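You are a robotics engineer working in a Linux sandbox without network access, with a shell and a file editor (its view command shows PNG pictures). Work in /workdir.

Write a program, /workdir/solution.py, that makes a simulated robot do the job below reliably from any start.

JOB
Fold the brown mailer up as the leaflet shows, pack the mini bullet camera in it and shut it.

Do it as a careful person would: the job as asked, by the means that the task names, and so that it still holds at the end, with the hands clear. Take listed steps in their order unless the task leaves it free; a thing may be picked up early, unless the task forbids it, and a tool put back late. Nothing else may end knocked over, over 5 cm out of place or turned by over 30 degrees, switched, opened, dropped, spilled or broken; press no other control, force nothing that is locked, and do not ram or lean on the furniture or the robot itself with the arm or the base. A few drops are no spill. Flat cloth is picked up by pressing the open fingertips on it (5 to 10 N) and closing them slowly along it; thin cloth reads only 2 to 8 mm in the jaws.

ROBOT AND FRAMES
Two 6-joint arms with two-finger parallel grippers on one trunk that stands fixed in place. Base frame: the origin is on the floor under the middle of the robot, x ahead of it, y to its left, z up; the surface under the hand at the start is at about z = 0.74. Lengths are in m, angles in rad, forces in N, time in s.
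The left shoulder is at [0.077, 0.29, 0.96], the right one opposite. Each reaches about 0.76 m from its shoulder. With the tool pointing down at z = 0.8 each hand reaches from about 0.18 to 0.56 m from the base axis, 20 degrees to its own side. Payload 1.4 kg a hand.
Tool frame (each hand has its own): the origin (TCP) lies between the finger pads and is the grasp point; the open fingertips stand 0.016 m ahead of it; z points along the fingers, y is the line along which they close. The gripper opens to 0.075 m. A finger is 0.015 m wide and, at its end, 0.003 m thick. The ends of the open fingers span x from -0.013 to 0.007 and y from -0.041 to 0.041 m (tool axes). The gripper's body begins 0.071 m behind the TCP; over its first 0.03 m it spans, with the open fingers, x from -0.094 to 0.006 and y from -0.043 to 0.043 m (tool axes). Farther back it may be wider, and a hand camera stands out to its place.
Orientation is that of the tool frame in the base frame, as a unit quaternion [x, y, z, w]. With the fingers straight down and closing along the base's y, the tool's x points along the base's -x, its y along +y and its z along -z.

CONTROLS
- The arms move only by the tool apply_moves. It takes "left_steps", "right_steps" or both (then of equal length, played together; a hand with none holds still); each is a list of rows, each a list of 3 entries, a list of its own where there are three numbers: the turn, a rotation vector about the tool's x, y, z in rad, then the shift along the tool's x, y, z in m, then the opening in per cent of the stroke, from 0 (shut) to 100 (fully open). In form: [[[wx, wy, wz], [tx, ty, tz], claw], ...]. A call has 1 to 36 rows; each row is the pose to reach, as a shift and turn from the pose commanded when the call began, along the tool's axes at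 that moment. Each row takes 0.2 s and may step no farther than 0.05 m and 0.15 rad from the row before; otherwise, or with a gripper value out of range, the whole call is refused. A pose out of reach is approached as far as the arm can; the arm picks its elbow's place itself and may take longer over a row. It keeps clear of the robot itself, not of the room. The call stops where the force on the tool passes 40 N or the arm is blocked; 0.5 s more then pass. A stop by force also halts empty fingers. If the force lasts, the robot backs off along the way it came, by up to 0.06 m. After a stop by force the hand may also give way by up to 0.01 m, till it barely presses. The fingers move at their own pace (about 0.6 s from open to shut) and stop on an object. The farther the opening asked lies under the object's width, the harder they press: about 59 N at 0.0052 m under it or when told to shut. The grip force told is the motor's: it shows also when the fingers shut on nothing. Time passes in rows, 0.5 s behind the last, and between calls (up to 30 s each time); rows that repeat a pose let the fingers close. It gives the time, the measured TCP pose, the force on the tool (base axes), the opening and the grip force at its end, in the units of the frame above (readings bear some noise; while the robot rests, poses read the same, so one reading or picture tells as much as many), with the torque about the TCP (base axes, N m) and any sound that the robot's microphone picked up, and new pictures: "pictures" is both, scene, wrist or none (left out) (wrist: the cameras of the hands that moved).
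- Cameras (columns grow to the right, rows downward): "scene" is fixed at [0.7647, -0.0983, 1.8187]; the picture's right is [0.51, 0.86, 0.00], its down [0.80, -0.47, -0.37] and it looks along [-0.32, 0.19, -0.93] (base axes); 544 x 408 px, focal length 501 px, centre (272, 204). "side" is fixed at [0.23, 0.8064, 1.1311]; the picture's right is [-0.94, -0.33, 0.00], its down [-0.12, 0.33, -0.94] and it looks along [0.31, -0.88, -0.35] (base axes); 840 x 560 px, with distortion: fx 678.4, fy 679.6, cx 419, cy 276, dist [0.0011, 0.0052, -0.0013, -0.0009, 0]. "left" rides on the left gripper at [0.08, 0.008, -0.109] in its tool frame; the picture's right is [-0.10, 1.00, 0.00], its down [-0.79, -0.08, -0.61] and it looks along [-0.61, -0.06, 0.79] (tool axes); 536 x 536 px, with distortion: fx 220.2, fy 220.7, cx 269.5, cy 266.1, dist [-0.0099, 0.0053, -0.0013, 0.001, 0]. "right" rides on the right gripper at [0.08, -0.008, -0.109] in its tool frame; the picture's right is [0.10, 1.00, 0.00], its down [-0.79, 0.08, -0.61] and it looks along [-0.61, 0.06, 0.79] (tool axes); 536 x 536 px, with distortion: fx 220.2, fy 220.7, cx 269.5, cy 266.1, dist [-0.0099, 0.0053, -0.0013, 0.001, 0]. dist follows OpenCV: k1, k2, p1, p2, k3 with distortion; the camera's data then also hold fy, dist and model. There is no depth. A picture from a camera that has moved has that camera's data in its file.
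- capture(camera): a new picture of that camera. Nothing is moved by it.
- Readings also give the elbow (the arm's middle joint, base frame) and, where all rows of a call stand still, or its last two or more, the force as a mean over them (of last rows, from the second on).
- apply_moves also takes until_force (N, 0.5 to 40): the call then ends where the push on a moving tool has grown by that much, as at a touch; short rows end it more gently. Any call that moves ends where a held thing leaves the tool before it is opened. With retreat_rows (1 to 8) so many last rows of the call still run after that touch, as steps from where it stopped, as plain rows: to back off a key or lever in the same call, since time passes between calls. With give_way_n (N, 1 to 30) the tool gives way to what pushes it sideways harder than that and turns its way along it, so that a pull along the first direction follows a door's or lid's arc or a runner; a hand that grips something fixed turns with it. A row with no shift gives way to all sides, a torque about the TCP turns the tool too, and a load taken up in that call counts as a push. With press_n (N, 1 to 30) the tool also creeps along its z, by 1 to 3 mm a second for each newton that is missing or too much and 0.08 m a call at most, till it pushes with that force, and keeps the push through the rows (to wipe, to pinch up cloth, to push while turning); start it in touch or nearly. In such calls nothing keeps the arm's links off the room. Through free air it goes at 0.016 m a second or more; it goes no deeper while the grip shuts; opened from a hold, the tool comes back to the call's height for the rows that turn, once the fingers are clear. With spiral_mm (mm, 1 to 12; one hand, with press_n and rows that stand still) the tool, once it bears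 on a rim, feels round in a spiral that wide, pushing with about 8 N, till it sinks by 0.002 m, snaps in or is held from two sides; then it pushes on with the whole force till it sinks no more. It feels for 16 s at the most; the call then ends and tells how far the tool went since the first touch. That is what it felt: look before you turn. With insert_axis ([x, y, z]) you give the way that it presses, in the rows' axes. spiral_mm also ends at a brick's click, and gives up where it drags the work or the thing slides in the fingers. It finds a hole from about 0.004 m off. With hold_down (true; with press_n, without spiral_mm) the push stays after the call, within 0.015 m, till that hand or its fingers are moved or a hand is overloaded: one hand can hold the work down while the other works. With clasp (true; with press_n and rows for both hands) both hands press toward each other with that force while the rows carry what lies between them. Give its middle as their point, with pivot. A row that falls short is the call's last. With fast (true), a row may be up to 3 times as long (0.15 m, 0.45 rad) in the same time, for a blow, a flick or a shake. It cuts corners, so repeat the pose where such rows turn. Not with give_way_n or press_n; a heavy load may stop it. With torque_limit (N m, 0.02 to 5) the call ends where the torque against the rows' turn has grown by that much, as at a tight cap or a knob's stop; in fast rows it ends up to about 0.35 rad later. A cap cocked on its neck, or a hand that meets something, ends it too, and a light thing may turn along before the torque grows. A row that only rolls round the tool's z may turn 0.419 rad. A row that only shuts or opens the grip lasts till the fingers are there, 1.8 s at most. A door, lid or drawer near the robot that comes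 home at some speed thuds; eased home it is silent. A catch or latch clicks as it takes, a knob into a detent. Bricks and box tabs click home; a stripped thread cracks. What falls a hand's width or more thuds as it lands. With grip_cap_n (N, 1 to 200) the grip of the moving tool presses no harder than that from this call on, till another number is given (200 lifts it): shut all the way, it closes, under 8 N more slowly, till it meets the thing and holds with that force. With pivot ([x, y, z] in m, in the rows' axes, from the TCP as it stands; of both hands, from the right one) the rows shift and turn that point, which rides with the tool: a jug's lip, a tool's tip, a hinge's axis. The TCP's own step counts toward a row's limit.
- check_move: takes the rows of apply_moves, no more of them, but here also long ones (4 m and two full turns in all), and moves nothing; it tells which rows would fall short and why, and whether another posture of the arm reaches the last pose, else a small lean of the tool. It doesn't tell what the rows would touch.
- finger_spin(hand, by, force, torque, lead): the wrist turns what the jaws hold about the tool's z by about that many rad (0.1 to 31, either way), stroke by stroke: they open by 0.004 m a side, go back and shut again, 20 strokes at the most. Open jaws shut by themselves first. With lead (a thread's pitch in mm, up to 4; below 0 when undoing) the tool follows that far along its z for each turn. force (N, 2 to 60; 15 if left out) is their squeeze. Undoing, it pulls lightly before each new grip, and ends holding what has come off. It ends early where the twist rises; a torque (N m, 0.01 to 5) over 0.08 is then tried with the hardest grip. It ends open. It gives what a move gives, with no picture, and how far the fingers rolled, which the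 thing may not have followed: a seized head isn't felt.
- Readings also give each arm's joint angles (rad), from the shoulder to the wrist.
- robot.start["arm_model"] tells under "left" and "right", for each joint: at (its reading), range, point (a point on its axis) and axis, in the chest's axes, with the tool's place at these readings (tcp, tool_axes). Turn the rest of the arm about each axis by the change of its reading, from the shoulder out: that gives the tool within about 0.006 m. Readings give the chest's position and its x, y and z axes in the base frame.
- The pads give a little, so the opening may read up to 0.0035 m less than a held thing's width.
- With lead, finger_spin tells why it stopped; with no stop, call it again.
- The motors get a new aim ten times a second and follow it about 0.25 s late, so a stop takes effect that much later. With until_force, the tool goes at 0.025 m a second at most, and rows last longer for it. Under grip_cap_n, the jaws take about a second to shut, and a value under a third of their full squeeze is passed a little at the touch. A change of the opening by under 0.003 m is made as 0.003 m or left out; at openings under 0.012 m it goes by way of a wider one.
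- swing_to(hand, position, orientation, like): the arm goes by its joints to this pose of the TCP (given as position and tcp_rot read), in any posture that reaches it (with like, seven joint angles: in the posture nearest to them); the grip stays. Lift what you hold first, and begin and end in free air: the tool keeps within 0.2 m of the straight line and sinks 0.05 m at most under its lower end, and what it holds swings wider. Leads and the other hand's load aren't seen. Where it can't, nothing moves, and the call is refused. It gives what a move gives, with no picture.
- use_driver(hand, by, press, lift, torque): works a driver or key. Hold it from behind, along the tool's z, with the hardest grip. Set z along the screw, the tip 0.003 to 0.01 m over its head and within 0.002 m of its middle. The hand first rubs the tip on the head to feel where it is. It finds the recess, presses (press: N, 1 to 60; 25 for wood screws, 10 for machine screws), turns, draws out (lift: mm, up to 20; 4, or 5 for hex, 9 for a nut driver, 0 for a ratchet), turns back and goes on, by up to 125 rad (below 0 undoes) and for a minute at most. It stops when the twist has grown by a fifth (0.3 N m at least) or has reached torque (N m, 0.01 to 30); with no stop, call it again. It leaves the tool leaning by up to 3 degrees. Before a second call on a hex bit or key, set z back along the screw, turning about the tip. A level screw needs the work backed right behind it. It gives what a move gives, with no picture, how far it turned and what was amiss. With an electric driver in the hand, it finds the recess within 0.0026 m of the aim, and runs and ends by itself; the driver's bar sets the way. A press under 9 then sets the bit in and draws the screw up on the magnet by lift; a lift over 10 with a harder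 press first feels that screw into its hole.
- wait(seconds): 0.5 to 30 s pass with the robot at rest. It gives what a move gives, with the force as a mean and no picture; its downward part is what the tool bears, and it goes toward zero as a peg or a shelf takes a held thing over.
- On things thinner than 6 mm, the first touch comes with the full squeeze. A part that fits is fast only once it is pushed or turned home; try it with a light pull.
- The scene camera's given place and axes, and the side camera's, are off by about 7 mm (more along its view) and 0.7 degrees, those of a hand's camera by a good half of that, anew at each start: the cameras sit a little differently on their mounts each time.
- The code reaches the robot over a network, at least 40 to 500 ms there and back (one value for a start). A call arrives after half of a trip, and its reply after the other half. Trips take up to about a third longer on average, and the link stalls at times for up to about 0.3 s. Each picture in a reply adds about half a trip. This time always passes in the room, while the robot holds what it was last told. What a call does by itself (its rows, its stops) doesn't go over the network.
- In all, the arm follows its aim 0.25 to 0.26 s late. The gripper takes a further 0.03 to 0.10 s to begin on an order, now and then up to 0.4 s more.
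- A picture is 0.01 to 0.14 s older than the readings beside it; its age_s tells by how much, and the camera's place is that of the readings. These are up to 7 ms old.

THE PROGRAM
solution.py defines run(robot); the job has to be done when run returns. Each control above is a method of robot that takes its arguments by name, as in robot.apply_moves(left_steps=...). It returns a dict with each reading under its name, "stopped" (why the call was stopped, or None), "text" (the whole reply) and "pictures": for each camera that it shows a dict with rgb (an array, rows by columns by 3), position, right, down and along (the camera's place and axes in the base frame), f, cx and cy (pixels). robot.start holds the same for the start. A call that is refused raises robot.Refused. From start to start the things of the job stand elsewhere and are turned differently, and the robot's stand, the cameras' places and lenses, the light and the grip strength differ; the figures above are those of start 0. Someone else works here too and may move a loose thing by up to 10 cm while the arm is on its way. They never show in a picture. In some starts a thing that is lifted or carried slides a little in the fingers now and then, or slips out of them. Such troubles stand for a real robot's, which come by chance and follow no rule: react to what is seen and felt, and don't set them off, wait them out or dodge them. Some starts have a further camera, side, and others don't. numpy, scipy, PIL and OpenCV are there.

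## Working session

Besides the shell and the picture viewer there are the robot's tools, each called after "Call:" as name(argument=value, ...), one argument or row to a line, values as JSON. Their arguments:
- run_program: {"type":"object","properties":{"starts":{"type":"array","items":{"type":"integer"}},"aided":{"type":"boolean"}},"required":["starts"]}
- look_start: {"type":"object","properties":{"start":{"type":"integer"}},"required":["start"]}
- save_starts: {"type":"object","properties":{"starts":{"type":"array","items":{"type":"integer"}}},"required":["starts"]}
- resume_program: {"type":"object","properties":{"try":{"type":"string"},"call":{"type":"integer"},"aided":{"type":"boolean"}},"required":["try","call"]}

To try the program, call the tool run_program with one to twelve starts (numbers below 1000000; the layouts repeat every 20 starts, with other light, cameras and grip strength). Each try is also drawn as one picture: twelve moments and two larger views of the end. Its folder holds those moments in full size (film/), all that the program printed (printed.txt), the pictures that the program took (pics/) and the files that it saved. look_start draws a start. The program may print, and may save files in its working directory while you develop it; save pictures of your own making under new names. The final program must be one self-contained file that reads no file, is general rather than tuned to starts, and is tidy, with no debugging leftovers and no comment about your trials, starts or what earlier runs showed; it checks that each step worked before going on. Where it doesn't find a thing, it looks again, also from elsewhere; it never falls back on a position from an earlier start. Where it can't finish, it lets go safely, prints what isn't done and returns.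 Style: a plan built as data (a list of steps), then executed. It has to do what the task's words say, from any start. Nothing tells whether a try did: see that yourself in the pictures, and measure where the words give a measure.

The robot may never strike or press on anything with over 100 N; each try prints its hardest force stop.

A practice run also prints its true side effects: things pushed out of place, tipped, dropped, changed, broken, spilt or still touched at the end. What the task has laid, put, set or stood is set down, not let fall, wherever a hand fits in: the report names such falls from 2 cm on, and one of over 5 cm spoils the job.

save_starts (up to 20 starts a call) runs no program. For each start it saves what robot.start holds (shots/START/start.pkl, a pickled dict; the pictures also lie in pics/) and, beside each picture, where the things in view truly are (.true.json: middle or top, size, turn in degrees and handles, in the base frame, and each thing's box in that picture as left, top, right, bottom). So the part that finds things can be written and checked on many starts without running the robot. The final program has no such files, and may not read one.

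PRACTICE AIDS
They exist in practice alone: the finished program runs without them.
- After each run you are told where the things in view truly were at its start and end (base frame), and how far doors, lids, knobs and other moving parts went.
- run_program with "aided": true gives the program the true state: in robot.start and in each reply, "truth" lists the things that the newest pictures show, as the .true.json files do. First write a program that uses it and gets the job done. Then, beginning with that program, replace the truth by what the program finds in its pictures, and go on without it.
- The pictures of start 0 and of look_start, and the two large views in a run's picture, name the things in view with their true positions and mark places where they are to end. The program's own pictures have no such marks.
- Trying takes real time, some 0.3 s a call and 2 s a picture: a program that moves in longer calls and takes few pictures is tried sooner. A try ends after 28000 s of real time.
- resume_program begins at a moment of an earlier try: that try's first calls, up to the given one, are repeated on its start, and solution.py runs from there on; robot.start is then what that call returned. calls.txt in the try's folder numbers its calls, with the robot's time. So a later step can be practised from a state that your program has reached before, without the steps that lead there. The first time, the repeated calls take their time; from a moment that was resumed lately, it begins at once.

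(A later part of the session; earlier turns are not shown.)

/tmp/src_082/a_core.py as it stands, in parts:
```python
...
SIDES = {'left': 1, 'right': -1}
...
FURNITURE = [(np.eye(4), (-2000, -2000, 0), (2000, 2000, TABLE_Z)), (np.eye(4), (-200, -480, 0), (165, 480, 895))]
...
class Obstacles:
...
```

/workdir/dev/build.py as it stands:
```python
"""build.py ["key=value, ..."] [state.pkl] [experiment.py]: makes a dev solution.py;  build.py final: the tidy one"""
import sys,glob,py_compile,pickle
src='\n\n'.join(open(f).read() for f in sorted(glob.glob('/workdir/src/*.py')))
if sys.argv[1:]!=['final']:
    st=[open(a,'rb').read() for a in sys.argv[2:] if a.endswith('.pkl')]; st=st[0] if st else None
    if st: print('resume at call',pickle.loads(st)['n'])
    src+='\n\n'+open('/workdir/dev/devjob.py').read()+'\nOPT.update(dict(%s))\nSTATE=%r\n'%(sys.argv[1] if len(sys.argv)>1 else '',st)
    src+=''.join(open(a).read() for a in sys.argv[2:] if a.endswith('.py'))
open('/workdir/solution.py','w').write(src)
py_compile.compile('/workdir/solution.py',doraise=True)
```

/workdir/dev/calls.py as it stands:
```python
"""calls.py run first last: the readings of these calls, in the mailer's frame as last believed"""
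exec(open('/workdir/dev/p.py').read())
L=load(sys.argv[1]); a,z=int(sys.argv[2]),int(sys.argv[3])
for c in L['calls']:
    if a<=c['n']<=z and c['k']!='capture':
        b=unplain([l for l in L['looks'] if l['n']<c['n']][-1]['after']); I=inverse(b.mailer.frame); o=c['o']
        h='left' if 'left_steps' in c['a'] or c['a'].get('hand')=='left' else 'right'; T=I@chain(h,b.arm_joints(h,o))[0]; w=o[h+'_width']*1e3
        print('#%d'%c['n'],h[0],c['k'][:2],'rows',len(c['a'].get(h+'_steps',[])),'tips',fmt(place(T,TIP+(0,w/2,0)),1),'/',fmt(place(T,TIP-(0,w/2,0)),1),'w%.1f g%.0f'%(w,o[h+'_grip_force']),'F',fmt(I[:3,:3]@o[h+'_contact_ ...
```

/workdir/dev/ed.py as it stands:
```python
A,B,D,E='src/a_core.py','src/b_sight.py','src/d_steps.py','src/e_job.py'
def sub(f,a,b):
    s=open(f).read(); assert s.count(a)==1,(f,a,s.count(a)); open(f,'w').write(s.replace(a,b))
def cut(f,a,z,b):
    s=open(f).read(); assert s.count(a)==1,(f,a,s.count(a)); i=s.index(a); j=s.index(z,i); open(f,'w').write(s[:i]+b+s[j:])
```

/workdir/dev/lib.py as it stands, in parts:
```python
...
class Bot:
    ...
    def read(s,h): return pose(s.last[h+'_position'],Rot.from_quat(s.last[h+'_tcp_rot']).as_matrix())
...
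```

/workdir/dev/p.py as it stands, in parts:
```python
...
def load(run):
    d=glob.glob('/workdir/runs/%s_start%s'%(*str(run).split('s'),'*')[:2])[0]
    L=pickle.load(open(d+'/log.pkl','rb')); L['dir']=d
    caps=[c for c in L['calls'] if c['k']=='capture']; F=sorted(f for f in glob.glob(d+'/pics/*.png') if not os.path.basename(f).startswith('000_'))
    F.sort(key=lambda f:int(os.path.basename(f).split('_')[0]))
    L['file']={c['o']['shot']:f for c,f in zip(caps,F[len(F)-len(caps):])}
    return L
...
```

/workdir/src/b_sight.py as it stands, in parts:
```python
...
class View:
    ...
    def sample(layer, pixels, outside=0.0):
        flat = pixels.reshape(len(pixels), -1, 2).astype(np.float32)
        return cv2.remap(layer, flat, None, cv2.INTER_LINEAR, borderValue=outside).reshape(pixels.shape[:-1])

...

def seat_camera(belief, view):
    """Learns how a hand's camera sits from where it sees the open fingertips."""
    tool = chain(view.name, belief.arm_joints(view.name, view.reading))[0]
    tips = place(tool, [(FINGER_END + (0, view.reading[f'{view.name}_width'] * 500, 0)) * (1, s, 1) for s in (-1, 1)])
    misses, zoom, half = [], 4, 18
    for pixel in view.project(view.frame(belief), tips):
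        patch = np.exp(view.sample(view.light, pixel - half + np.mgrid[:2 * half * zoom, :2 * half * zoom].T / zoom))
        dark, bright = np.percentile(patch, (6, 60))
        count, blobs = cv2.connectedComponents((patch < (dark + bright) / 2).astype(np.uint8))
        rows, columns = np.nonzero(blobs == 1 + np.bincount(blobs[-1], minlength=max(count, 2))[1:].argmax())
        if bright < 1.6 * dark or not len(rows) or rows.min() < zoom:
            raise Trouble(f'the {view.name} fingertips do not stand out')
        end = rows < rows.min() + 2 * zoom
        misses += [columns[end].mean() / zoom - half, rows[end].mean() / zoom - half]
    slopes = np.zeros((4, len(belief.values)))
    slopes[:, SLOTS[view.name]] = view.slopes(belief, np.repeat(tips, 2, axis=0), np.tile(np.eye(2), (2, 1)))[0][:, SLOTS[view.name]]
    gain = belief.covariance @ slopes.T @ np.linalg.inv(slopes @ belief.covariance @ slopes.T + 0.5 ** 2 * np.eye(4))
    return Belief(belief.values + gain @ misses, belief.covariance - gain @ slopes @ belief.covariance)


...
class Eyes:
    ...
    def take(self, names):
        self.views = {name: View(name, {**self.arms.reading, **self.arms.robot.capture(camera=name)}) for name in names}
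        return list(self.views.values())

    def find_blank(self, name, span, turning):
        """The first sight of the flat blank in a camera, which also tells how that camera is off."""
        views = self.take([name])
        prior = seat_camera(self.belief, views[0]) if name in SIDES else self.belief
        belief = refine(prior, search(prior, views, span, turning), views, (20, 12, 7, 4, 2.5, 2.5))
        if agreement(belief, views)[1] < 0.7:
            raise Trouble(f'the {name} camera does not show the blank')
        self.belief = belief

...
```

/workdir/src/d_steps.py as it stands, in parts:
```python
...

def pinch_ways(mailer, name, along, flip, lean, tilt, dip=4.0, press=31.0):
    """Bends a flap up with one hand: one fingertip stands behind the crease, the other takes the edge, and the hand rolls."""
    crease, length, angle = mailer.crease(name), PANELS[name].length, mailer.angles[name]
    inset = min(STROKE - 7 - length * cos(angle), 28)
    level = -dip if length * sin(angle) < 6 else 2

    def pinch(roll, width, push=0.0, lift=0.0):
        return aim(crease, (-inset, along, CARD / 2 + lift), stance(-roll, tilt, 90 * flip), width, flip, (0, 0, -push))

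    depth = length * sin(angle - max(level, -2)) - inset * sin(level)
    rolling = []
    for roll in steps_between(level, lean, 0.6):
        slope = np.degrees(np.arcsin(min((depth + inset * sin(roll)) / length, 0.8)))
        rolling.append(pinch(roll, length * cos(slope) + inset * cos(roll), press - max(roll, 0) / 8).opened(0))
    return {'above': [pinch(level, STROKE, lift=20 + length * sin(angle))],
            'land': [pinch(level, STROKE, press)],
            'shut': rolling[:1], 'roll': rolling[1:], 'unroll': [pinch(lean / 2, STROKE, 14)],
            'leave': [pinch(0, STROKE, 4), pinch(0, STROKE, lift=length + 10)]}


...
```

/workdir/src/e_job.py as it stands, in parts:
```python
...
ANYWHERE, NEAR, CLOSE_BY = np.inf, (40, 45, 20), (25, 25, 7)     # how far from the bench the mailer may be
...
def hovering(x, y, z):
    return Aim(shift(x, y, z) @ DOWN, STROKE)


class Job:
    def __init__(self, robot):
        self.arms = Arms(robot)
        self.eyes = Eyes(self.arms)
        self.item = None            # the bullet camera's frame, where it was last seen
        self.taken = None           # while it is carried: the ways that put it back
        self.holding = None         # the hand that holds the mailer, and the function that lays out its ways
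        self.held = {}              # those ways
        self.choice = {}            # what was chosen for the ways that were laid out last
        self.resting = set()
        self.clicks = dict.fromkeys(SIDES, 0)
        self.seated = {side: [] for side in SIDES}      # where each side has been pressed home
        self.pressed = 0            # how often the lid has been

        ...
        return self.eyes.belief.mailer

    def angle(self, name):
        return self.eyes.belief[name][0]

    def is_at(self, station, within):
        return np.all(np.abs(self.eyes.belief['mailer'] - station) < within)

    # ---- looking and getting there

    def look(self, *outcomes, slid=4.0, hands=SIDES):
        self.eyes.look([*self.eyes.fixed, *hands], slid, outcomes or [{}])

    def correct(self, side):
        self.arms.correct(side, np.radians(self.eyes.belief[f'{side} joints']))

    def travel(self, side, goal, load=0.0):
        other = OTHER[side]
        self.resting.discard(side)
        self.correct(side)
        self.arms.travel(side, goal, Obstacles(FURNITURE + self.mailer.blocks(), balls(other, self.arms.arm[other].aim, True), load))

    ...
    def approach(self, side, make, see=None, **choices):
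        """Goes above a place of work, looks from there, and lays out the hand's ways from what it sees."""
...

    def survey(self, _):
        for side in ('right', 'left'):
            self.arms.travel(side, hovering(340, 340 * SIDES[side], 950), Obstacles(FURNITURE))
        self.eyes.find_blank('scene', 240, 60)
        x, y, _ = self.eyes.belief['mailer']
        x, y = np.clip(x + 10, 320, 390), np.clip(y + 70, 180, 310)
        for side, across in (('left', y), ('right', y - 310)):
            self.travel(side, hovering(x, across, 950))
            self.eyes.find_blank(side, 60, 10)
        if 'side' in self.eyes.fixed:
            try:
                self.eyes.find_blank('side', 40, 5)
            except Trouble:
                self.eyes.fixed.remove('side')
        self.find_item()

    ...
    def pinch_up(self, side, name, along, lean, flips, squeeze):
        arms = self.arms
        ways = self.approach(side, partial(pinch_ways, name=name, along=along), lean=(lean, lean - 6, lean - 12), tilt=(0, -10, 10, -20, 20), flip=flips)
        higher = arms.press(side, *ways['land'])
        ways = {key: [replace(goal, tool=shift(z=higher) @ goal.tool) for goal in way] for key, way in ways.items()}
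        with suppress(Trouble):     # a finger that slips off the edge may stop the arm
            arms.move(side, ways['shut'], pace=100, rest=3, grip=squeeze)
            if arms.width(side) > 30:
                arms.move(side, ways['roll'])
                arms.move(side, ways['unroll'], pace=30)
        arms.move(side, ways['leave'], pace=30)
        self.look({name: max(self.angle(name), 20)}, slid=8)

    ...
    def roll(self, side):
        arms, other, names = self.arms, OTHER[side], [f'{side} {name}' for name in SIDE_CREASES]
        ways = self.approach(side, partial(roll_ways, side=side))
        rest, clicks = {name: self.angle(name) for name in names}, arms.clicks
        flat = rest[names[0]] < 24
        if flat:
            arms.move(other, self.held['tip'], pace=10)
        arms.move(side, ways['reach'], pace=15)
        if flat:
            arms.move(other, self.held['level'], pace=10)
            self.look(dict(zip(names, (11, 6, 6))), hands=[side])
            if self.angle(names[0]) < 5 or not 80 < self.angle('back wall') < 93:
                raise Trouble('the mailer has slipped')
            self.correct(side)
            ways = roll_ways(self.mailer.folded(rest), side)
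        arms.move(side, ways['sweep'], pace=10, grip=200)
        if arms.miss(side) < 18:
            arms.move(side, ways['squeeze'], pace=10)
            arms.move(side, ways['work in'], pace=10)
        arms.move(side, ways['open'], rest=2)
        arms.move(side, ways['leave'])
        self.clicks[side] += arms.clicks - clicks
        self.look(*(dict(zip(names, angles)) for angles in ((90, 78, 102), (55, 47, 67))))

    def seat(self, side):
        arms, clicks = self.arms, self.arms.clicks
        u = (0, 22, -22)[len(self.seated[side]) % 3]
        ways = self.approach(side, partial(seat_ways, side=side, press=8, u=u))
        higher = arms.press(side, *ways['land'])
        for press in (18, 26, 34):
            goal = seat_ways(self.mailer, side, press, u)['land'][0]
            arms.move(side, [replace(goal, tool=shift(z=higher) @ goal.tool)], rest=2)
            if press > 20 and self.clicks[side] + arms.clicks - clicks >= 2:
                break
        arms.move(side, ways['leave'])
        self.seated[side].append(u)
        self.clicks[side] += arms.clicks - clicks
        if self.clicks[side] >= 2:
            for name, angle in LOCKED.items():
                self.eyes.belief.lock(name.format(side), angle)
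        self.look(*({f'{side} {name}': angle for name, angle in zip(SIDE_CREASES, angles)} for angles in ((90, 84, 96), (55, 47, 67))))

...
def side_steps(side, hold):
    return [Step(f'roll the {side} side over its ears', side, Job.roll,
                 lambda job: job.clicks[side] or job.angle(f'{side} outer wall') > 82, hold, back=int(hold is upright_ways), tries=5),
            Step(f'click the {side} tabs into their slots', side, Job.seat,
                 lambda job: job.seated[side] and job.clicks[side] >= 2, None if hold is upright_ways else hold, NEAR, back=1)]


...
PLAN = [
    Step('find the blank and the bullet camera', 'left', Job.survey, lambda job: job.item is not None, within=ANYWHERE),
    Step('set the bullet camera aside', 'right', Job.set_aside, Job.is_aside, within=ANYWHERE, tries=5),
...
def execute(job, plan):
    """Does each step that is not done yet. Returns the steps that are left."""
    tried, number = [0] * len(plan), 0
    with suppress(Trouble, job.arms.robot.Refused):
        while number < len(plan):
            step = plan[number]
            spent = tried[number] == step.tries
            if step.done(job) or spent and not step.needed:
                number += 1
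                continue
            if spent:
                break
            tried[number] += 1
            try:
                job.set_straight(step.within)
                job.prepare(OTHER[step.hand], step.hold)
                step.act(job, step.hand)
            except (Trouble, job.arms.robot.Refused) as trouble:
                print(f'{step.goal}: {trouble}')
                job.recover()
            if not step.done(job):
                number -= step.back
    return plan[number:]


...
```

```bash
cd /workdir && python3 dev/brief.py 087 13 17 | cut -c1-1500
```

```text
== 087_start62

== 087_start63
S13#270 [L33  @413 22 -3] [L34 fw=87]
S14#282 [L36 bw=87 rbe=85] [L38 low=11 lwt=6 liw=6] <stop #309 left-tool> <stop #312 left-tool> [L39 fw=86 lfe=90 lbe=90 low=90 lwt=78 liw=101 ERR lfe-3 liw+8]
S15#320 [L40 bw=83 ERR lfe-5 lbe-3 liw+9] <click click> [L41 fw=88 bw=88 lwt=85 liw=94]
S16#340 [L43  @414 15 -3] [L45 row=9 rwt=4 riw=4 z744] [L46 rfe=90 rbe=90 row=90 rwt=70 riw=109 ERR rfe-5 rbe-4 rwt+5]
S17#373 [L47  ERR rfe-5 rwt+5 riw+4] [L48  ERR rwt+13]
S16#389
S17#389 [L49  ERR rwt+13] [L50 riw=107 ERR rwt+13]
S16#406
S17#406 [L51  ERR rwt+14] [L52  ERR rwt+13]
S16#424
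S17#424 {END ['click the right tabs into their slots']}
== 087_start65
S13#272 [L33  @415 24 -7] [L34 fw=88]
S14#284 [L36 bw=87 rbe=85] [L38 low=11 lwt=6 liw=6 ERR rbe+3] <stop #313 left-tool> <click click> [L39 lfe=90 lbe=90 low=90 lwt=81 liw=98 rbe=86 @412 19 -5 ERR lfe-6 lbe-8 liw+10]
S15#322 [L40  ERR lfe-6 lbe-7 liw+11] [L41 lwt=86 liw=93]
S16#342 [L45 row=10 rwt=5 riw=4 z743] <stop #368 left-tool> [L46 rfe=90 rbe=90 row=90 rwt=78 riw=102 ERR riw+6]
S17#376 [L47  ERR rfe-4 riw+5] <click click> [L48 bw=88 rwt=85 riw=94]
== 087_start66
S13#269 [L34  @433 17 -4] <stop #276 force> {RECOVER #277 the right arm was stopped in row 3 (left hand): the force on the tool passed its limit at 40 N (t} [L35 fw=87 ERR riw+3]
S14#292 [L36  ERR riw+3] [L37 bw=87 rbe=85 ERR rbe+9 riw+3 rlw-4] [L38  ERR rbe+8 riw+3 rlw-5] [L39 low=10 lwt=6 liw=5 ERR rbe+8 riw+4 rlw-4] <stop #317 left-tool> [L40 lfe=90 low=90 lwt=78 liw=101 @430 11 -3 ERR lfe-4 liw+7 rbe+6 riw+3 rlw-4]
S15#326 [L41 bw=83 ERR lfe-6 liw+9 rbe+5] <click click> [L42 bw=88 lwt=85 liw=94 ERR rbe+3]
S16#346 [L44  ERR l-3] [L45  ERR l-3] [L46 lbe=90 row=10 rwt=5 riw=4 z743] <stop #370 left-tool> <stop #372 left-tool> <stop #375 left-tool> [L47 rfe=90 rbe=90 row=90 rwt=76 riw=104 ERR l-4 riw+7]
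S17#383 [L48  ERR l-4 tf+4 riw+8] <click click> [L49 bw=89 rwt=85 riw=94]
== 087_start68
S13#292 [L37  @412 32 -4 ERR lbe+3] [L38 fw=87 ERR lbe+3]
S14#304 [L40 bw=86 rbe=84 ERR rbe+9] [L41  ERR rbe+7] [L42 low=12 lwt=6 liw=6 ERR rbe+6] <stop #332 left-tool> <stop #335 left-tool> [L43 lfe=89 lbe=90 low=90 lwt=78 liw=101 rbe=86 ERR lfe-4 lbe-4 liw+7]
S15#343 [L44  ERR l+4 lfe-6 lbe-6 liw+7] <click click> [L45 lwt=85 liw=94]
S16#363 [L46  ERR llw-3] [L47  ERR llw-4] [L49 row=10 rwt=6 riw=5 z743] <stop #387 left-tool> <stop #390 left-tool> [L50 rbe=89 row=52 rwt=52 riw=65] [L51  ERR rwt+3 riw-5] [L52 row=90 rwt=76 riw=103 ERR riw+5]
S17#415 [L53  ERR rfe-4 rwt+3 riw+6] <click click> [L54 bw=89 rwt=85 riw=95]
== 087_start69
S13#343 [L41  @421 16 -2 ERR lbe+5] [L42 fw=87 ERR lbe+5]
S14#355 [L44 bw=87 rbe=85] [L46 low=11 lwt=6 liw=5] <stop #382 left-tool> <stop #385 left-tool> [L47 fw=85 lfe=90 lbe=90 low=90 lwt=75 liw=104 ERR lfe-6 liw+6]
S15#393 [L48 bw=82 ERR lfe-7 liw+8] <click click> [L49 fw=88 bw=88 lwt=85 liw=94]
S16#412 [L51  @420 10 -2] [L53 row=10 rwt=6 riw=5 z744] <click click> [L54 rfe=90 rbe=90 row=90 rwt=81 riw=98 ERR riw+7]
S17#443 [L55 bw=89 ERR rfe-3 riw+8] [L56 rwt=86 riw=93]
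== 087_start70
S13#254 [L31  @414 27 -3 ERR lbe+4] [L32 fw=89 ERR lbe+3]
S14#266 [L33  ERR lbe+3] [L34 bw=88 rbe=84 ERR rbe+6] [L35  ERR rbe+5] [L36 low=10 lwt=5 liw=5 ERR liw-3 rbe+5] <stop #294 left-tool> [L37 lfe=90 lbe=90 low=90 lwt=78 liw=101 ERR lfe-3 lbe+4 liw+7 rbe+4]
S15#303 [L38 bw=82 ERR lfe-5 lbe+4 liw+9] <click click> [L39 bw=88 lwt=87 liw=93]
S16#324 [L41  @410 21 -3] [L43 row=11 rwt=6 riw=5 z743] <stop #348 left-tool> <stop #350 left-tool> <click click> [L44 rfe=90 rbe=90 row=90 rwt=80 riw=99 ERR rfe-4 rbe-4 riw+5]
S17#359 [L45 bw=89 ERR rfe-4 rwt+3 riw+5] [L46 rwt=85 riw=94]
== 087_start71
```

```bash
cd /workdir && cat > /tmp/e.py <<'EOF'
exec(open('dev/ed.py').read())
sub(E,"""        self.seated = {side: [] for side in SIDES}      # where each side has been pressed home
""","""        self.worked = dict.fromkeys(SIDES)      # what was last done to each side
        self.attempt = 0            # how often the present step has been tried before
""")
sub(E,"""    # ---- looking and getting there
""","""    def variant(self, *values):
        \"\"\"Another of these at each try of a step.\"\"\"
        return values[self.attempt % len(values)]

    # ---- looking and getting there
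""")
sub(E,"""        u = (0, 22, -22)[len(self.seated[side]) % 3]
""","""        u = self.variant(0, 22, -22)
""")
sub(E,"""        self.seated[side].append(u)
""","""        self.worked[side] = 'pressed'
""")
sub(E,"""        self.clicks[side] += arms.clicks - clicks
        self.look(*(dict(zip""","""        self.worked[side] = 'rolled'
        self.clicks[side] += arms.clicks - clicks
        self.look(*(dict(zip""")
sub(E,"""lambda job: job.clicks[side] or job.angle(f'{side} outer wall') > 82, hold, back=int(hold is upright_ways), tries=5),""",
"""lambda job: job.clicks[side] or job.worked[side] == 'rolled' and job.angle(f'{side} outer wall') > 82,
                 hold, back=int(hold is upright_ways), tries=8),""")
sub(E,"""lambda job: job.seated[side] and job.clicks[side] >= 2, None if hold is upright_ways else hold, NEAR, back=1)]""",
"""lambda job: job.worked[side] == 'pressed' and job.clicks[side] >= 2, None if hold is upright_ways else hold, NEAR, back=1, tries=5)]""")
sub(E,"""            tried[number] += 1
""","""            job.attempt = tried[number]
            tried[number] += 1
""")
sub(E,"""        ways = self.approach(side, partial(pinch_ways, name=name, along=along), lean""","""        make = partial(pinch_ways, name=name, along=along, press=self.variant(27, 27, 23, 30, 21))
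        ways = self.approach(side, make, lean""")
sub(D,"flip, lean, tilt, dip=4.0, press=31.0):","flip, lean, tilt, press, dip=4.0):")
EOF
python3 /tmp/e.py && cat > dev/y22.py <<'EOF'
_init = Job.__init__
def _new(self, robot):
    _init(self, robot); self.worked = {'left': 'pressed', 'right': 'pressed'}
Job.__init__ = _new
EOF
python3 dev/build.py "first=16,last=17,peek=(16,),split=11" runs/087_start63/state_17_373.pkl dev/y22.py; python3 dev/calls.py 087s63 356 388 | cut -c1-150
```

```text
resume at call 373
#358 r ap rows 1 tips -11.6 -234.6 54.1 / -11.6 -234.6 54.1 w0.0 g41 F 3 0 -1 
#359 l ap rows 4 tips -14.0 100.0 27.2 / -14.0 91.5 28.5 w8.6 g57 F 2 0 2 
#360 r ap rows 7 tips -11.6 -197.1 14.3 / -11.6 -197.1 14.3 w0.0 g41 F 3 -1 -1 
#361 l ap rows 4 tips -16.8 95.9 26.3 / -16.9 87.3 26.4 w8.6 g57 F -1 2 8 
#365 r ap rows 33 tips -6.0 -67.6 15.9 / -5.9 -93.9 15.6 w26.3 g1 F -1 -2 3 
#366 r ap rows 10 tips -4.5 -82.9 16.9 / -4.5 -91.5 16.9 w8.6 g36 F 1 1 1 
#367 r ap rows 34 tips -7.2 -82.5 12.6 / -7.2 -92.9 12.6 w10.4 g3 F -2 0 5 
#368 r ap rows 3 tips -9.7 -73.8 11.8 / -10.0 -108.1 12.3 w34.3 g0 F 0 0 -1 
#369 r ap rows 5 tips -44.7 -70.1 70.8 / -44.8 -104.4 70.7 w34.3 g0 F 3 2 -2 
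#374 r ap rows 15 tips 1.3 -83.0 95.6 / 1.3 -83.0 95.6 w0.0 g44 F -2 -1 1 
#378 r ap rows 1 tips 1.8 -85.9 93.9 / 1.8 -85.9 93.9 w0.0 g44 F -4 -3 1 
#379 r ap rows 2 tips -0.0 -86.4 72.0 / -0.0 -86.4 72.0 w0.0 g45 F -1 -1 2 
#380 r ap rows 5 tips -0.2 -86.5 62.6 / -0.2 -86.5 62.6 w0.0 g44 F -2 -1 4 
#381 r ap rows 3 tips -1.8 -85.5 61.5 / -1.8 -85.5 61.5 w0.0 g44 F 0 1 5 
#382 r ap rows 5 tips -4.8 -84.9 59.5 / -4.8 -84.9 59.5 w0.0 g43 F 1 1 16 
#383 r ap rows 4 tips -7.5 -87.0 56.6 / -7.5 -87.0 56.6 w0.0 g44 F 0 2 22 
#384 r ap rows 4 tips -10.2 -87.5 51.5 / -10.2 -87.5 51.5 w0.0 g43 F 0 1 27 
#385 r ap rows 13 tips -5.4 -85.3 110.0 / -5.4 -85.3 110.0 w0.0 g44 F 1 0 -2 
```

Call:
resume_program(
  try="087_start63",
  call=373,
  aided=true,
)

```text
start 63: the program ran to its end; ended at 595 s after 52 calls; force stops 0; side effects: none; picture: runs/090_start63/film.png
truly, at the start (base frame, m): brown mailer middle [0.38, 0.175, 0.741], turned -62.0 degrees; mini bullet camera middle [0.518, -0.121, 0.761], turned 93.0 degrees; brown mailer inside top [0.383, 0.177, 0.743], turned -62.0 degrees; brown mailer left outer wall middle [0.323, 0.284, 0.741], turned to -0.0 degrees (shut 90.0, open 0.0); brown mailer left front ear middle [0.255, 0.238, 0.741], turned to -0.0 degrees (shut 90.0, open 0.0); brown mailer left wall top middle [0.308, 0.312, 0.741], turned to 0.0 degrees (shut 90.0, open 0.0); brown mailer front wall middle [0.306, 0.137, 0.741], turned to 0.0 degrees (shut 90.0, open 0.0); brown mailer left inner wall middle [0.294, 0.34, 0.741], turned to 0.0 degrees (shut 90.0, open 0.0); brown mailer left back ear middle [0.4, 0.313, 0.741], turned to 0.0 degrees (shut 90.0, open 0.0); brown mailer back wall middle [0.454, 0.213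, 0.741], turned to -0.0 degrees (shut 90.0, open 0.0); brown mailer left lid wing middle [0.478, 0.343, 0.741], turned to 0.0 degrees (shut 90.0, open 0.0); brown mailer right front ear middle [0.36, 0.036, 0.741], turned to -0.0 degrees (shut 90.0, open 0.0); brown mailer lid middle [0.526, 0.251, 0.741], turned to -0.0 degrees (shut 90.0, open 0.0); brown mailer right outer wall middle [0.436, 0.066, 0.741], turned to -0.0 degrees (shut 90.0, open 0.0); brown mailer right back ear middle [0.505, 0.112, 0.741], turned to 0.0 degrees (shut 90.0, open 0.0); brown mailer right wall top middle [0.451, 0.038, 0.741], turned to 0.0 degrees (shut 90.0, open 0.0)
truly, at the end (base frame, m): brown mailer middle [0.412, 0.015, 0.741], turned -93.0 degrees; mini bullet camera middle [0.425, -0.413, 0.761], turned 1.0 degrees; brown mailer inside top [0.416, 0.015, 0.743], turned -93.0 degrees; brown mailer left lid wing middle [0.474, 0.115, 0.853], turned to -0.9 degrees (shut 90.0, open 0.0); brown mailer right lid wing middle [0.462, -0.091, 0.853], turned to 0.2 degrees (shut 90.0, open 0.0); brown mailer left wall top middle [0.417, 0.105, 0.8], turned to 83.8 degrees (shut 90.0, open 0.0); brown mailer left front ear middle [0.386, 0.107, 0.77], turned to 89.5 degrees (shut 90.0, open 0.0); brown mailer left outer wall middle [0.417, 0.108, 0.771], turned to 89.5 degrees (shut 90.0, open 0.0); brown mailer right wall top middle [0.407, -0.075, 0.8], turned to 85.1 degrees (shut 90.0, open 0.0); brown mailer left inner wall middle [0.416, 0.101, 0.772], turned to 95.5 degrees (shut 90.0, open 0.0); brown mailer left back ear middle [0.447, 0.103, 0.769], turned to 89.5 degrees (shut 90.0, open 0.0); brown mailer right outer wall middle [0.406, -0.079, 0.771], turned to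 89.5 degrees (shut 90.0, open 0.0); brown mailer right inner wall middle [0.407, -0.071, 0.772], turned to 94.2 degrees (shut 90.0, open 0.0); brown mailer tuck flap middle [0.469, 0.012, 0.93], turned to -0.0 degrees (shut 90.0, open 0.0); brown mailer lid middle [0.468, 0.012, 0.852], turned to -0.7 degrees (shut 90.0, open 0.0); brown mailer front wall middle [0.357, 0.018, 0.77], turned to 89.0 degrees (shut 90.0, open 0.0)
truly, parts that move: brown mailer left outer wall turns from 90 (shut) to 0 (open) degrees: -0 at the start, -1.2 to 90.3 on the way, 89.5 at the end; brown mailer left front ear turns from 90 (shut) to 0 (open) degrees: -0 at the start, -40.9 to 154.1 on the way, 89.5 at the end; brown mailer left wall top turns from 90 (shut) to 0 (open) degrees: 0 at the start, -0.1 to 97.6 on the way, 83.8 at the end; brown mailer front wall turns from 90 (shut) to 0 (open) degrees: 0 at the start, 0 to 150.5 on the way, 89 at the end; brown mailer left inner wall turns from 90 (shut) to 0 (open) degrees: 0 at the start, -0.1 to 111 on the way, 95.5 at the end; brown mailer left back ear turns from 90 (shut) to 0 (open) degrees: 0 at the start, 0 to 155.4 on the way, 89.5 at the end; brown mailer back wall turns from 90 (shut) to 0 (open) degrees: -0 at the start, -0 to 129 on the way, 89.3 at the end; brown mailer left lid wing turns from 90 (shut) to 0 (open) degrees: 0 at the start, -14.9 to 0.2 on the way, -0.9 at the end
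left []
```

```bash
cd /workdir && cut -c1-150 runs/090_start63/dev.txt
```

```text
S16 #373 roll the right side over its ears
  L0 #378 ssr q0.97 0s | fw=88 bw=88 lfe=90 lbe=90 low=90 lwt=85 liw=96 rfe=90 rbe=90 row=90 rwt=70 riw=109 @414 17 -3 | d -2 -3 -1 rfe-5 rbe-5 rwt+5 
    #380 r tip -16 -122 95 err -2 -1 -3 F 0 0 0 w34 g0 |  @414 17 -3
    #382 r tip -14 -78 61 err 0 3 4 F -1 -3 3 w34 g1 |  @414 17 -3
    #384 r tip 4 -92 16 err 12 4 8 F 0 0 0 w26 g1 | riw=103 @413 16 -3
    #386 r tip -4 -88 11 err 4 3 1 F -1 -2 1 w9 g25 | rwt=73 riw=107 @413 16 -4
    #388 r tip -5 -89 9 err 3 2 2 F 0 0 2 w12 g0 | riw=104 @413 16 -4
    #390 r tip -7 -89 8 err 1 3 1 F 0 0 2 w11 g0 | rwt=76 @413 16 -4
    #392 r tip -8 -89 8 err 0 2 2 F 0 0 2 w10 g1 |  @413 15 -4
    #394 r tip -9 -90 9 err -1 1 -1 F 1 1 -2 w34 g0 | riw=102 @413 15 -4
    #396 r tip -46 -92 67 err -1 -1 -2 F 2 2 -1 w34 g0 |  @413 15 -4
  L1 #400 sslr q0.96 3s |  @413 15 -4 | d -2 -3 -0 rfe-5 rbe-4 rwt+3 riw+4 
S17 #400 click the right tabs into their slots
  L2 #404 ssr q0.98 0s |  @413 15 -4 | d -2 -3 -0 rfe-5 rwt+3 riw+5 
   heard #408: heard: click, click
  L3 #416 sslr q0.98 1s | rwt=85 riw=94 @413 15 -4 | d -2 -3 -0  
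END []
```

```bash
cd /workdir && cat > /tmp/e.py <<'EOF'
exec(open('dev/ed.py').read())
sub(B,'''def seat_camera(belief, view):
    """Learns how a hand's camera sits from where it sees the open fingertips."""''','''def seat_camera(belief, view, earlier):
    """Learns how a hand's camera sits from where it sees the open fingertips: they are what is dark from two places."""''')
sub(B,"patch = np.exp(view.sample(view.light, pixel","patch = np.exp(view.sample(np.maximum(view.light, earlier.light), pixel")
sub(B,"def find_blank(self, name, span, turning):","def find_blank(self, name, span, turning, earlier=None):")
sub(B,"seat_camera(self.belief, views[0]) if name in SIDES else self.belief","seat_camera(self.belief, views[0], earlier) if name in SIDES else self.belief")
cut(E,"    def survey(self, _):","        if 'side' in self.eyes.fixed:","""    def survey(self, _):
        dx, dy = self.variant((0, 0), (-30, 50), (25, -40), (-30, -40))
        for side in ('right', 'left'):
            self.arms.travel(side, hovering(340 + dx, (340 + dy) * SIDES[side], 950), Obstacles(FURNITURE))
        earlier = dict(zip(SIDES, self.eyes.take(SIDES)))
        self.eyes.find_blank('scene', 240, 60)
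        x, y, _ = self.eyes.belief['mailer']
        x, y = np.clip(x + 10, 320, 390) + dx, np.clip(y + 70, 180, 310) + dy
        for side, across in (('left', y), ('right', y - 310)):
            self.travel(side, hovering(x, across, 950))
            self.eyes.find_blank(side, 60, 10, earlier[side])
""")
sub(E,"lambda job: job.item is not None, within=ANYWHERE),","lambda job: job.item is not None, within=ANYWHERE, tries=4),")
EOF
python3 /tmp/e.py; cat dev/dry.py
```

```text
"""dry.py [layouts]: runs the plan on a robot that just goes where it is told; reports reach and room."""
exec(open('/workdir/dev/h.py').read())
class Dry:
    class Refused(Exception): pass
    def __init__(s,st):
        s.T={h:read_tool(st,h) for h in SIDES}; s.w={h:75. for h in SIDES}; s.start=s.reply(); s.start['pictures']={'scene':0}; s.rows=0; s.click=''
    def reply(s,text=''):
        r={'stopped':None,'text':text,'pictures':{}}
        for h in SIDES: r.update({h+'_position':s.T[h][:3,3]/1e3,h+'_tcp_rot':Rotation.from_matrix(s.T[h][:3,:3]).as_quat(),h+'_width':max(s.w[h],40)/1e3,h+'_grip_force':0,h+'_contact_force':np.zeros(3)})
        return r
    def apply_moves(s,grip_cap_n=None,**k):
        for key,rows in k.items():
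            h=key.split('_')[0]; w,t,c=rows[-1]; s.T[h]=s.T[h]@rigid(np.multiply(t,1e3),turn(*np.degrees(w))[:3,:3]); s.w[h]=c*.75; s.rows+=len(rows)
        return s.reply()
    def swing_to(s,**k): return s.reply()
def dry(n):
    st=pickle.load(open(f'/workdir/shots/{n}/start.pkl','rb')); it=[t for t in json.load(open(f'/workdir/shots/{n}/pics/000_scene.true.json'))['things'] if 'camera' in t['name']][0]
    R=Dry(st); job=Job(R); E,A=job.eyes,job.arms; notes={}; cur=[0]; looks=[0]
    E.take=lambda names:[]
    def fb(*a): E.belief=E.belief.changed('mailer',LAY[n])
    def look(names,slid,bent,*a):
        looks[0]+=len(names)
        for k,v in bent[0].items(): E.belief=E.belief.changed(k,v)
    E.find_blank,E.look=fb,look; E.item=lambda *a:job.item if job.item is not None else shift(*np.multiply(it['centre'][:2],1e3),TABLE_Z)@turn(z=it['yaw'])
    A.tool=lambda side:A.arm[side].aim.tool
    mv=A.move
    def move(side,path,*a,**k):
        m=reach_margin(side,path); o=OTHER[side]; r=Obstacles(FURNITURE,balls(o,A.arm[o].aim,True)).room(side,path); e=notes.setdefault(cur[0],[9,99]); e[0]=min(e[0],m); e[1]=min(e[1],r); mv(side,path,*a,**k)
    A.move=move
    def wrap(i,s):
        def act(j,h):
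            if 'roll the' in s.goal: j.clicks[s.goal.split()[2]]=2
            s.act(j,h)
        def done(j): cur[0]=i; return s.done(j)
        return replace(s,act=act,done=done)
    t=time.time()
    try: left=execute(job,[wrap(i,s) for i,s in enumerate(PLAN)])
    except Trouble as e: left=PLAN[cur[0]:]; print('  ',e)
    return '%d %s rows %d pics %d %.0fs | '%(n,[s.goal for s in left][:1],R.rows,looks[0],time.time()-t)+' '.join('S%d:%.2f/%.0f'%(i,*e) for i,e in notes.items() if e[0]<.08 or e[1]<8)
import multiprocessing as mp
with mp.Pool(2) as p:
    for l in p.imap(dry,[int(a) for a in sys.argv[1:]] or range(20)): print(l,flush=True)
```

```bash
cd /workdir && python3 dev/calls.py 087s66 268 290 | cut -c1-210; python3 - <<'EOF'
import pickle,glob,re,numpy as np
for d in sorted(glob.glob('/workdir/runs/08[0-7]_start*')+glob.glob('/workdir/runs/078*')):
    try: L=pickle.load(open(d+'/log.pkl','rb'))
    except Exception: continue
    F=[(np.linalg.norm(c['o'].get(h+'_contact_force',[0])),c['step']) for c in L['calls'] for h in('left','right') if c['k']=='apply_moves']
    st=[(c['step'],c['n'],re.findall(r'\((\w+) hand',c['o']['stopped']),'left_steps' in c['a']) for c in L['calls'] if c['o'].get('stopped') and 'force' in c['o']['stopped']]
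    by={}
    for f,s in F: by[s]=max(by.get(s,0),f)
    if len(F)>100: print(d[-11:],{s:round(f) for s,f in by.items() if f>29},st)
EOF
```

```text
#270 r ap rows 19 tips -84.8 -44.7 87.5 / -84.5 -44.7 87.5 w0.3 g0 F -1 -1 1 
#274 r ap rows 1 tips -84.5 -44.9 87.7 / -84.2 -44.9 87.8 w0.3 g0 F 1 0 0 
#275 r ap rows 5 tips -85.9 -46.9 42.4 / -85.6 -46.9 42.4 w0.3 g0 F -1 -1 1 
#276 r ap rows 3 tips -59.6 -45.9 42.6 / -59.3 -45.9 42.7 w0.3 g0 F 2 1 1 stopped in row 3 (left hand): the force on the tool passed its limit at 40 N (the readings are from after the stop); the commanded pose 
#277 l ap rows 8 tips 14.5 46.4 0.7 / 14.5 46.4 0.7 w0.0 g0 F 0 -2 26 
#278 r ap rows 2 tips -73.2 -46.3 40.4 / -53.1 -46.4 43.1 w20.3 g0 F -1 0 1 
#279 r ap rows 4 tips -72.2 -48.7 67.7 / -52.2 -48.8 70.9 w20.3 g0 F 1 1 0 
#280 r ap rows 4 tips -76.4 -59.5 98.0 / -56.4 -59.5 101.2 w20.3 g0 F 0 0 0 
#281 r ap rows 21 tips -54.1 -300.9 163.3 / -50.5 -375.7 162.6 w74.9 g0 F -1 1 -1 
#282 r sw rows 0 tips -54.6 -301.7 167.2 / -50.9 -376.5 167.4 w74.9 g0 F -2 0 -1 
#283 l ap rows 12 tips 11.8 59.3 95.8 / 11.8 59.3 95.8 w0.0 g0 F -4 0 -2 
#284 l ap rows 2 tips 17.8 62.3 92.7 / -2.1 62.3 93.4 w19.9 g0 F -3 1 1 
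#285 l ap rows 4 tips 15.7 71.1 111.8 / -4.2 71.0 112.7 w19.9 g0 F 1 0 -2 
#286 l ap rows 4 tips 17.9 81.4 141.0 / -2.0 81.3 141.9 w19.9 g0 F 0 0 -0 
#287 l ap rows 23 tips -90.1 318.9 167.4 / -86.4 244.1 164.8 w74.9 g0 F 2 -1 0 
#288 l sw rows 0 tips -91.1 320.7 164.6 / -86.8 245.9 163.1 w74.9 g0 F 1 0 -0 
078_start33 {2: 30, 5: 32} []
078_start41 {5: 29} [(5, 121, ['left'], True), (5, 139, ['left'], True)]
078_start47 {2: 30, 5: 31} []
078_start49 {2: 30, 5: 30} [(2, 38, ['left'], True), (13, 418, ['left'], True)]
080_start33 {2: 31, 5: 30} []
080_start41 {5: 30, 13: 35} [(5, 121, ['left'], True)]
080_start44 {2: 30, 5: 30} []
080_start47 {2: 30, 5: 30} []
081_start41 {-1: 30} []
082_start41 {5: 29} [(5, 121, ['left'], True), (5, 138, ['left'], True)]
082_start47 {2: 31, 5: 29} []
082_start55 {5: 31} [(5, 124, ['left'], True)]
082_start58 {2: 31, 5: 31} []
083_start41 {} []
084_start41 {} []
085_start47 {} []
086_start47 {} []
087_start62 {2: 30, 5: 30} []
087_start63 {2: 30, 5: 31} []
087_start65 {5: 30} []
087_start66 {5: 30} [(5, 106, ['left'], True), (5, 123, ['left'], True), (13, 276, ['left'], False)]
087_start68 {2: 30, 5: 31, 6: 30} []
087_start69 {2: 31, 5: 31} [(5, 138, ['left'], True), (5, 172, ['left'], True)]
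087_start70 {2: 31, 5: 31} []
```

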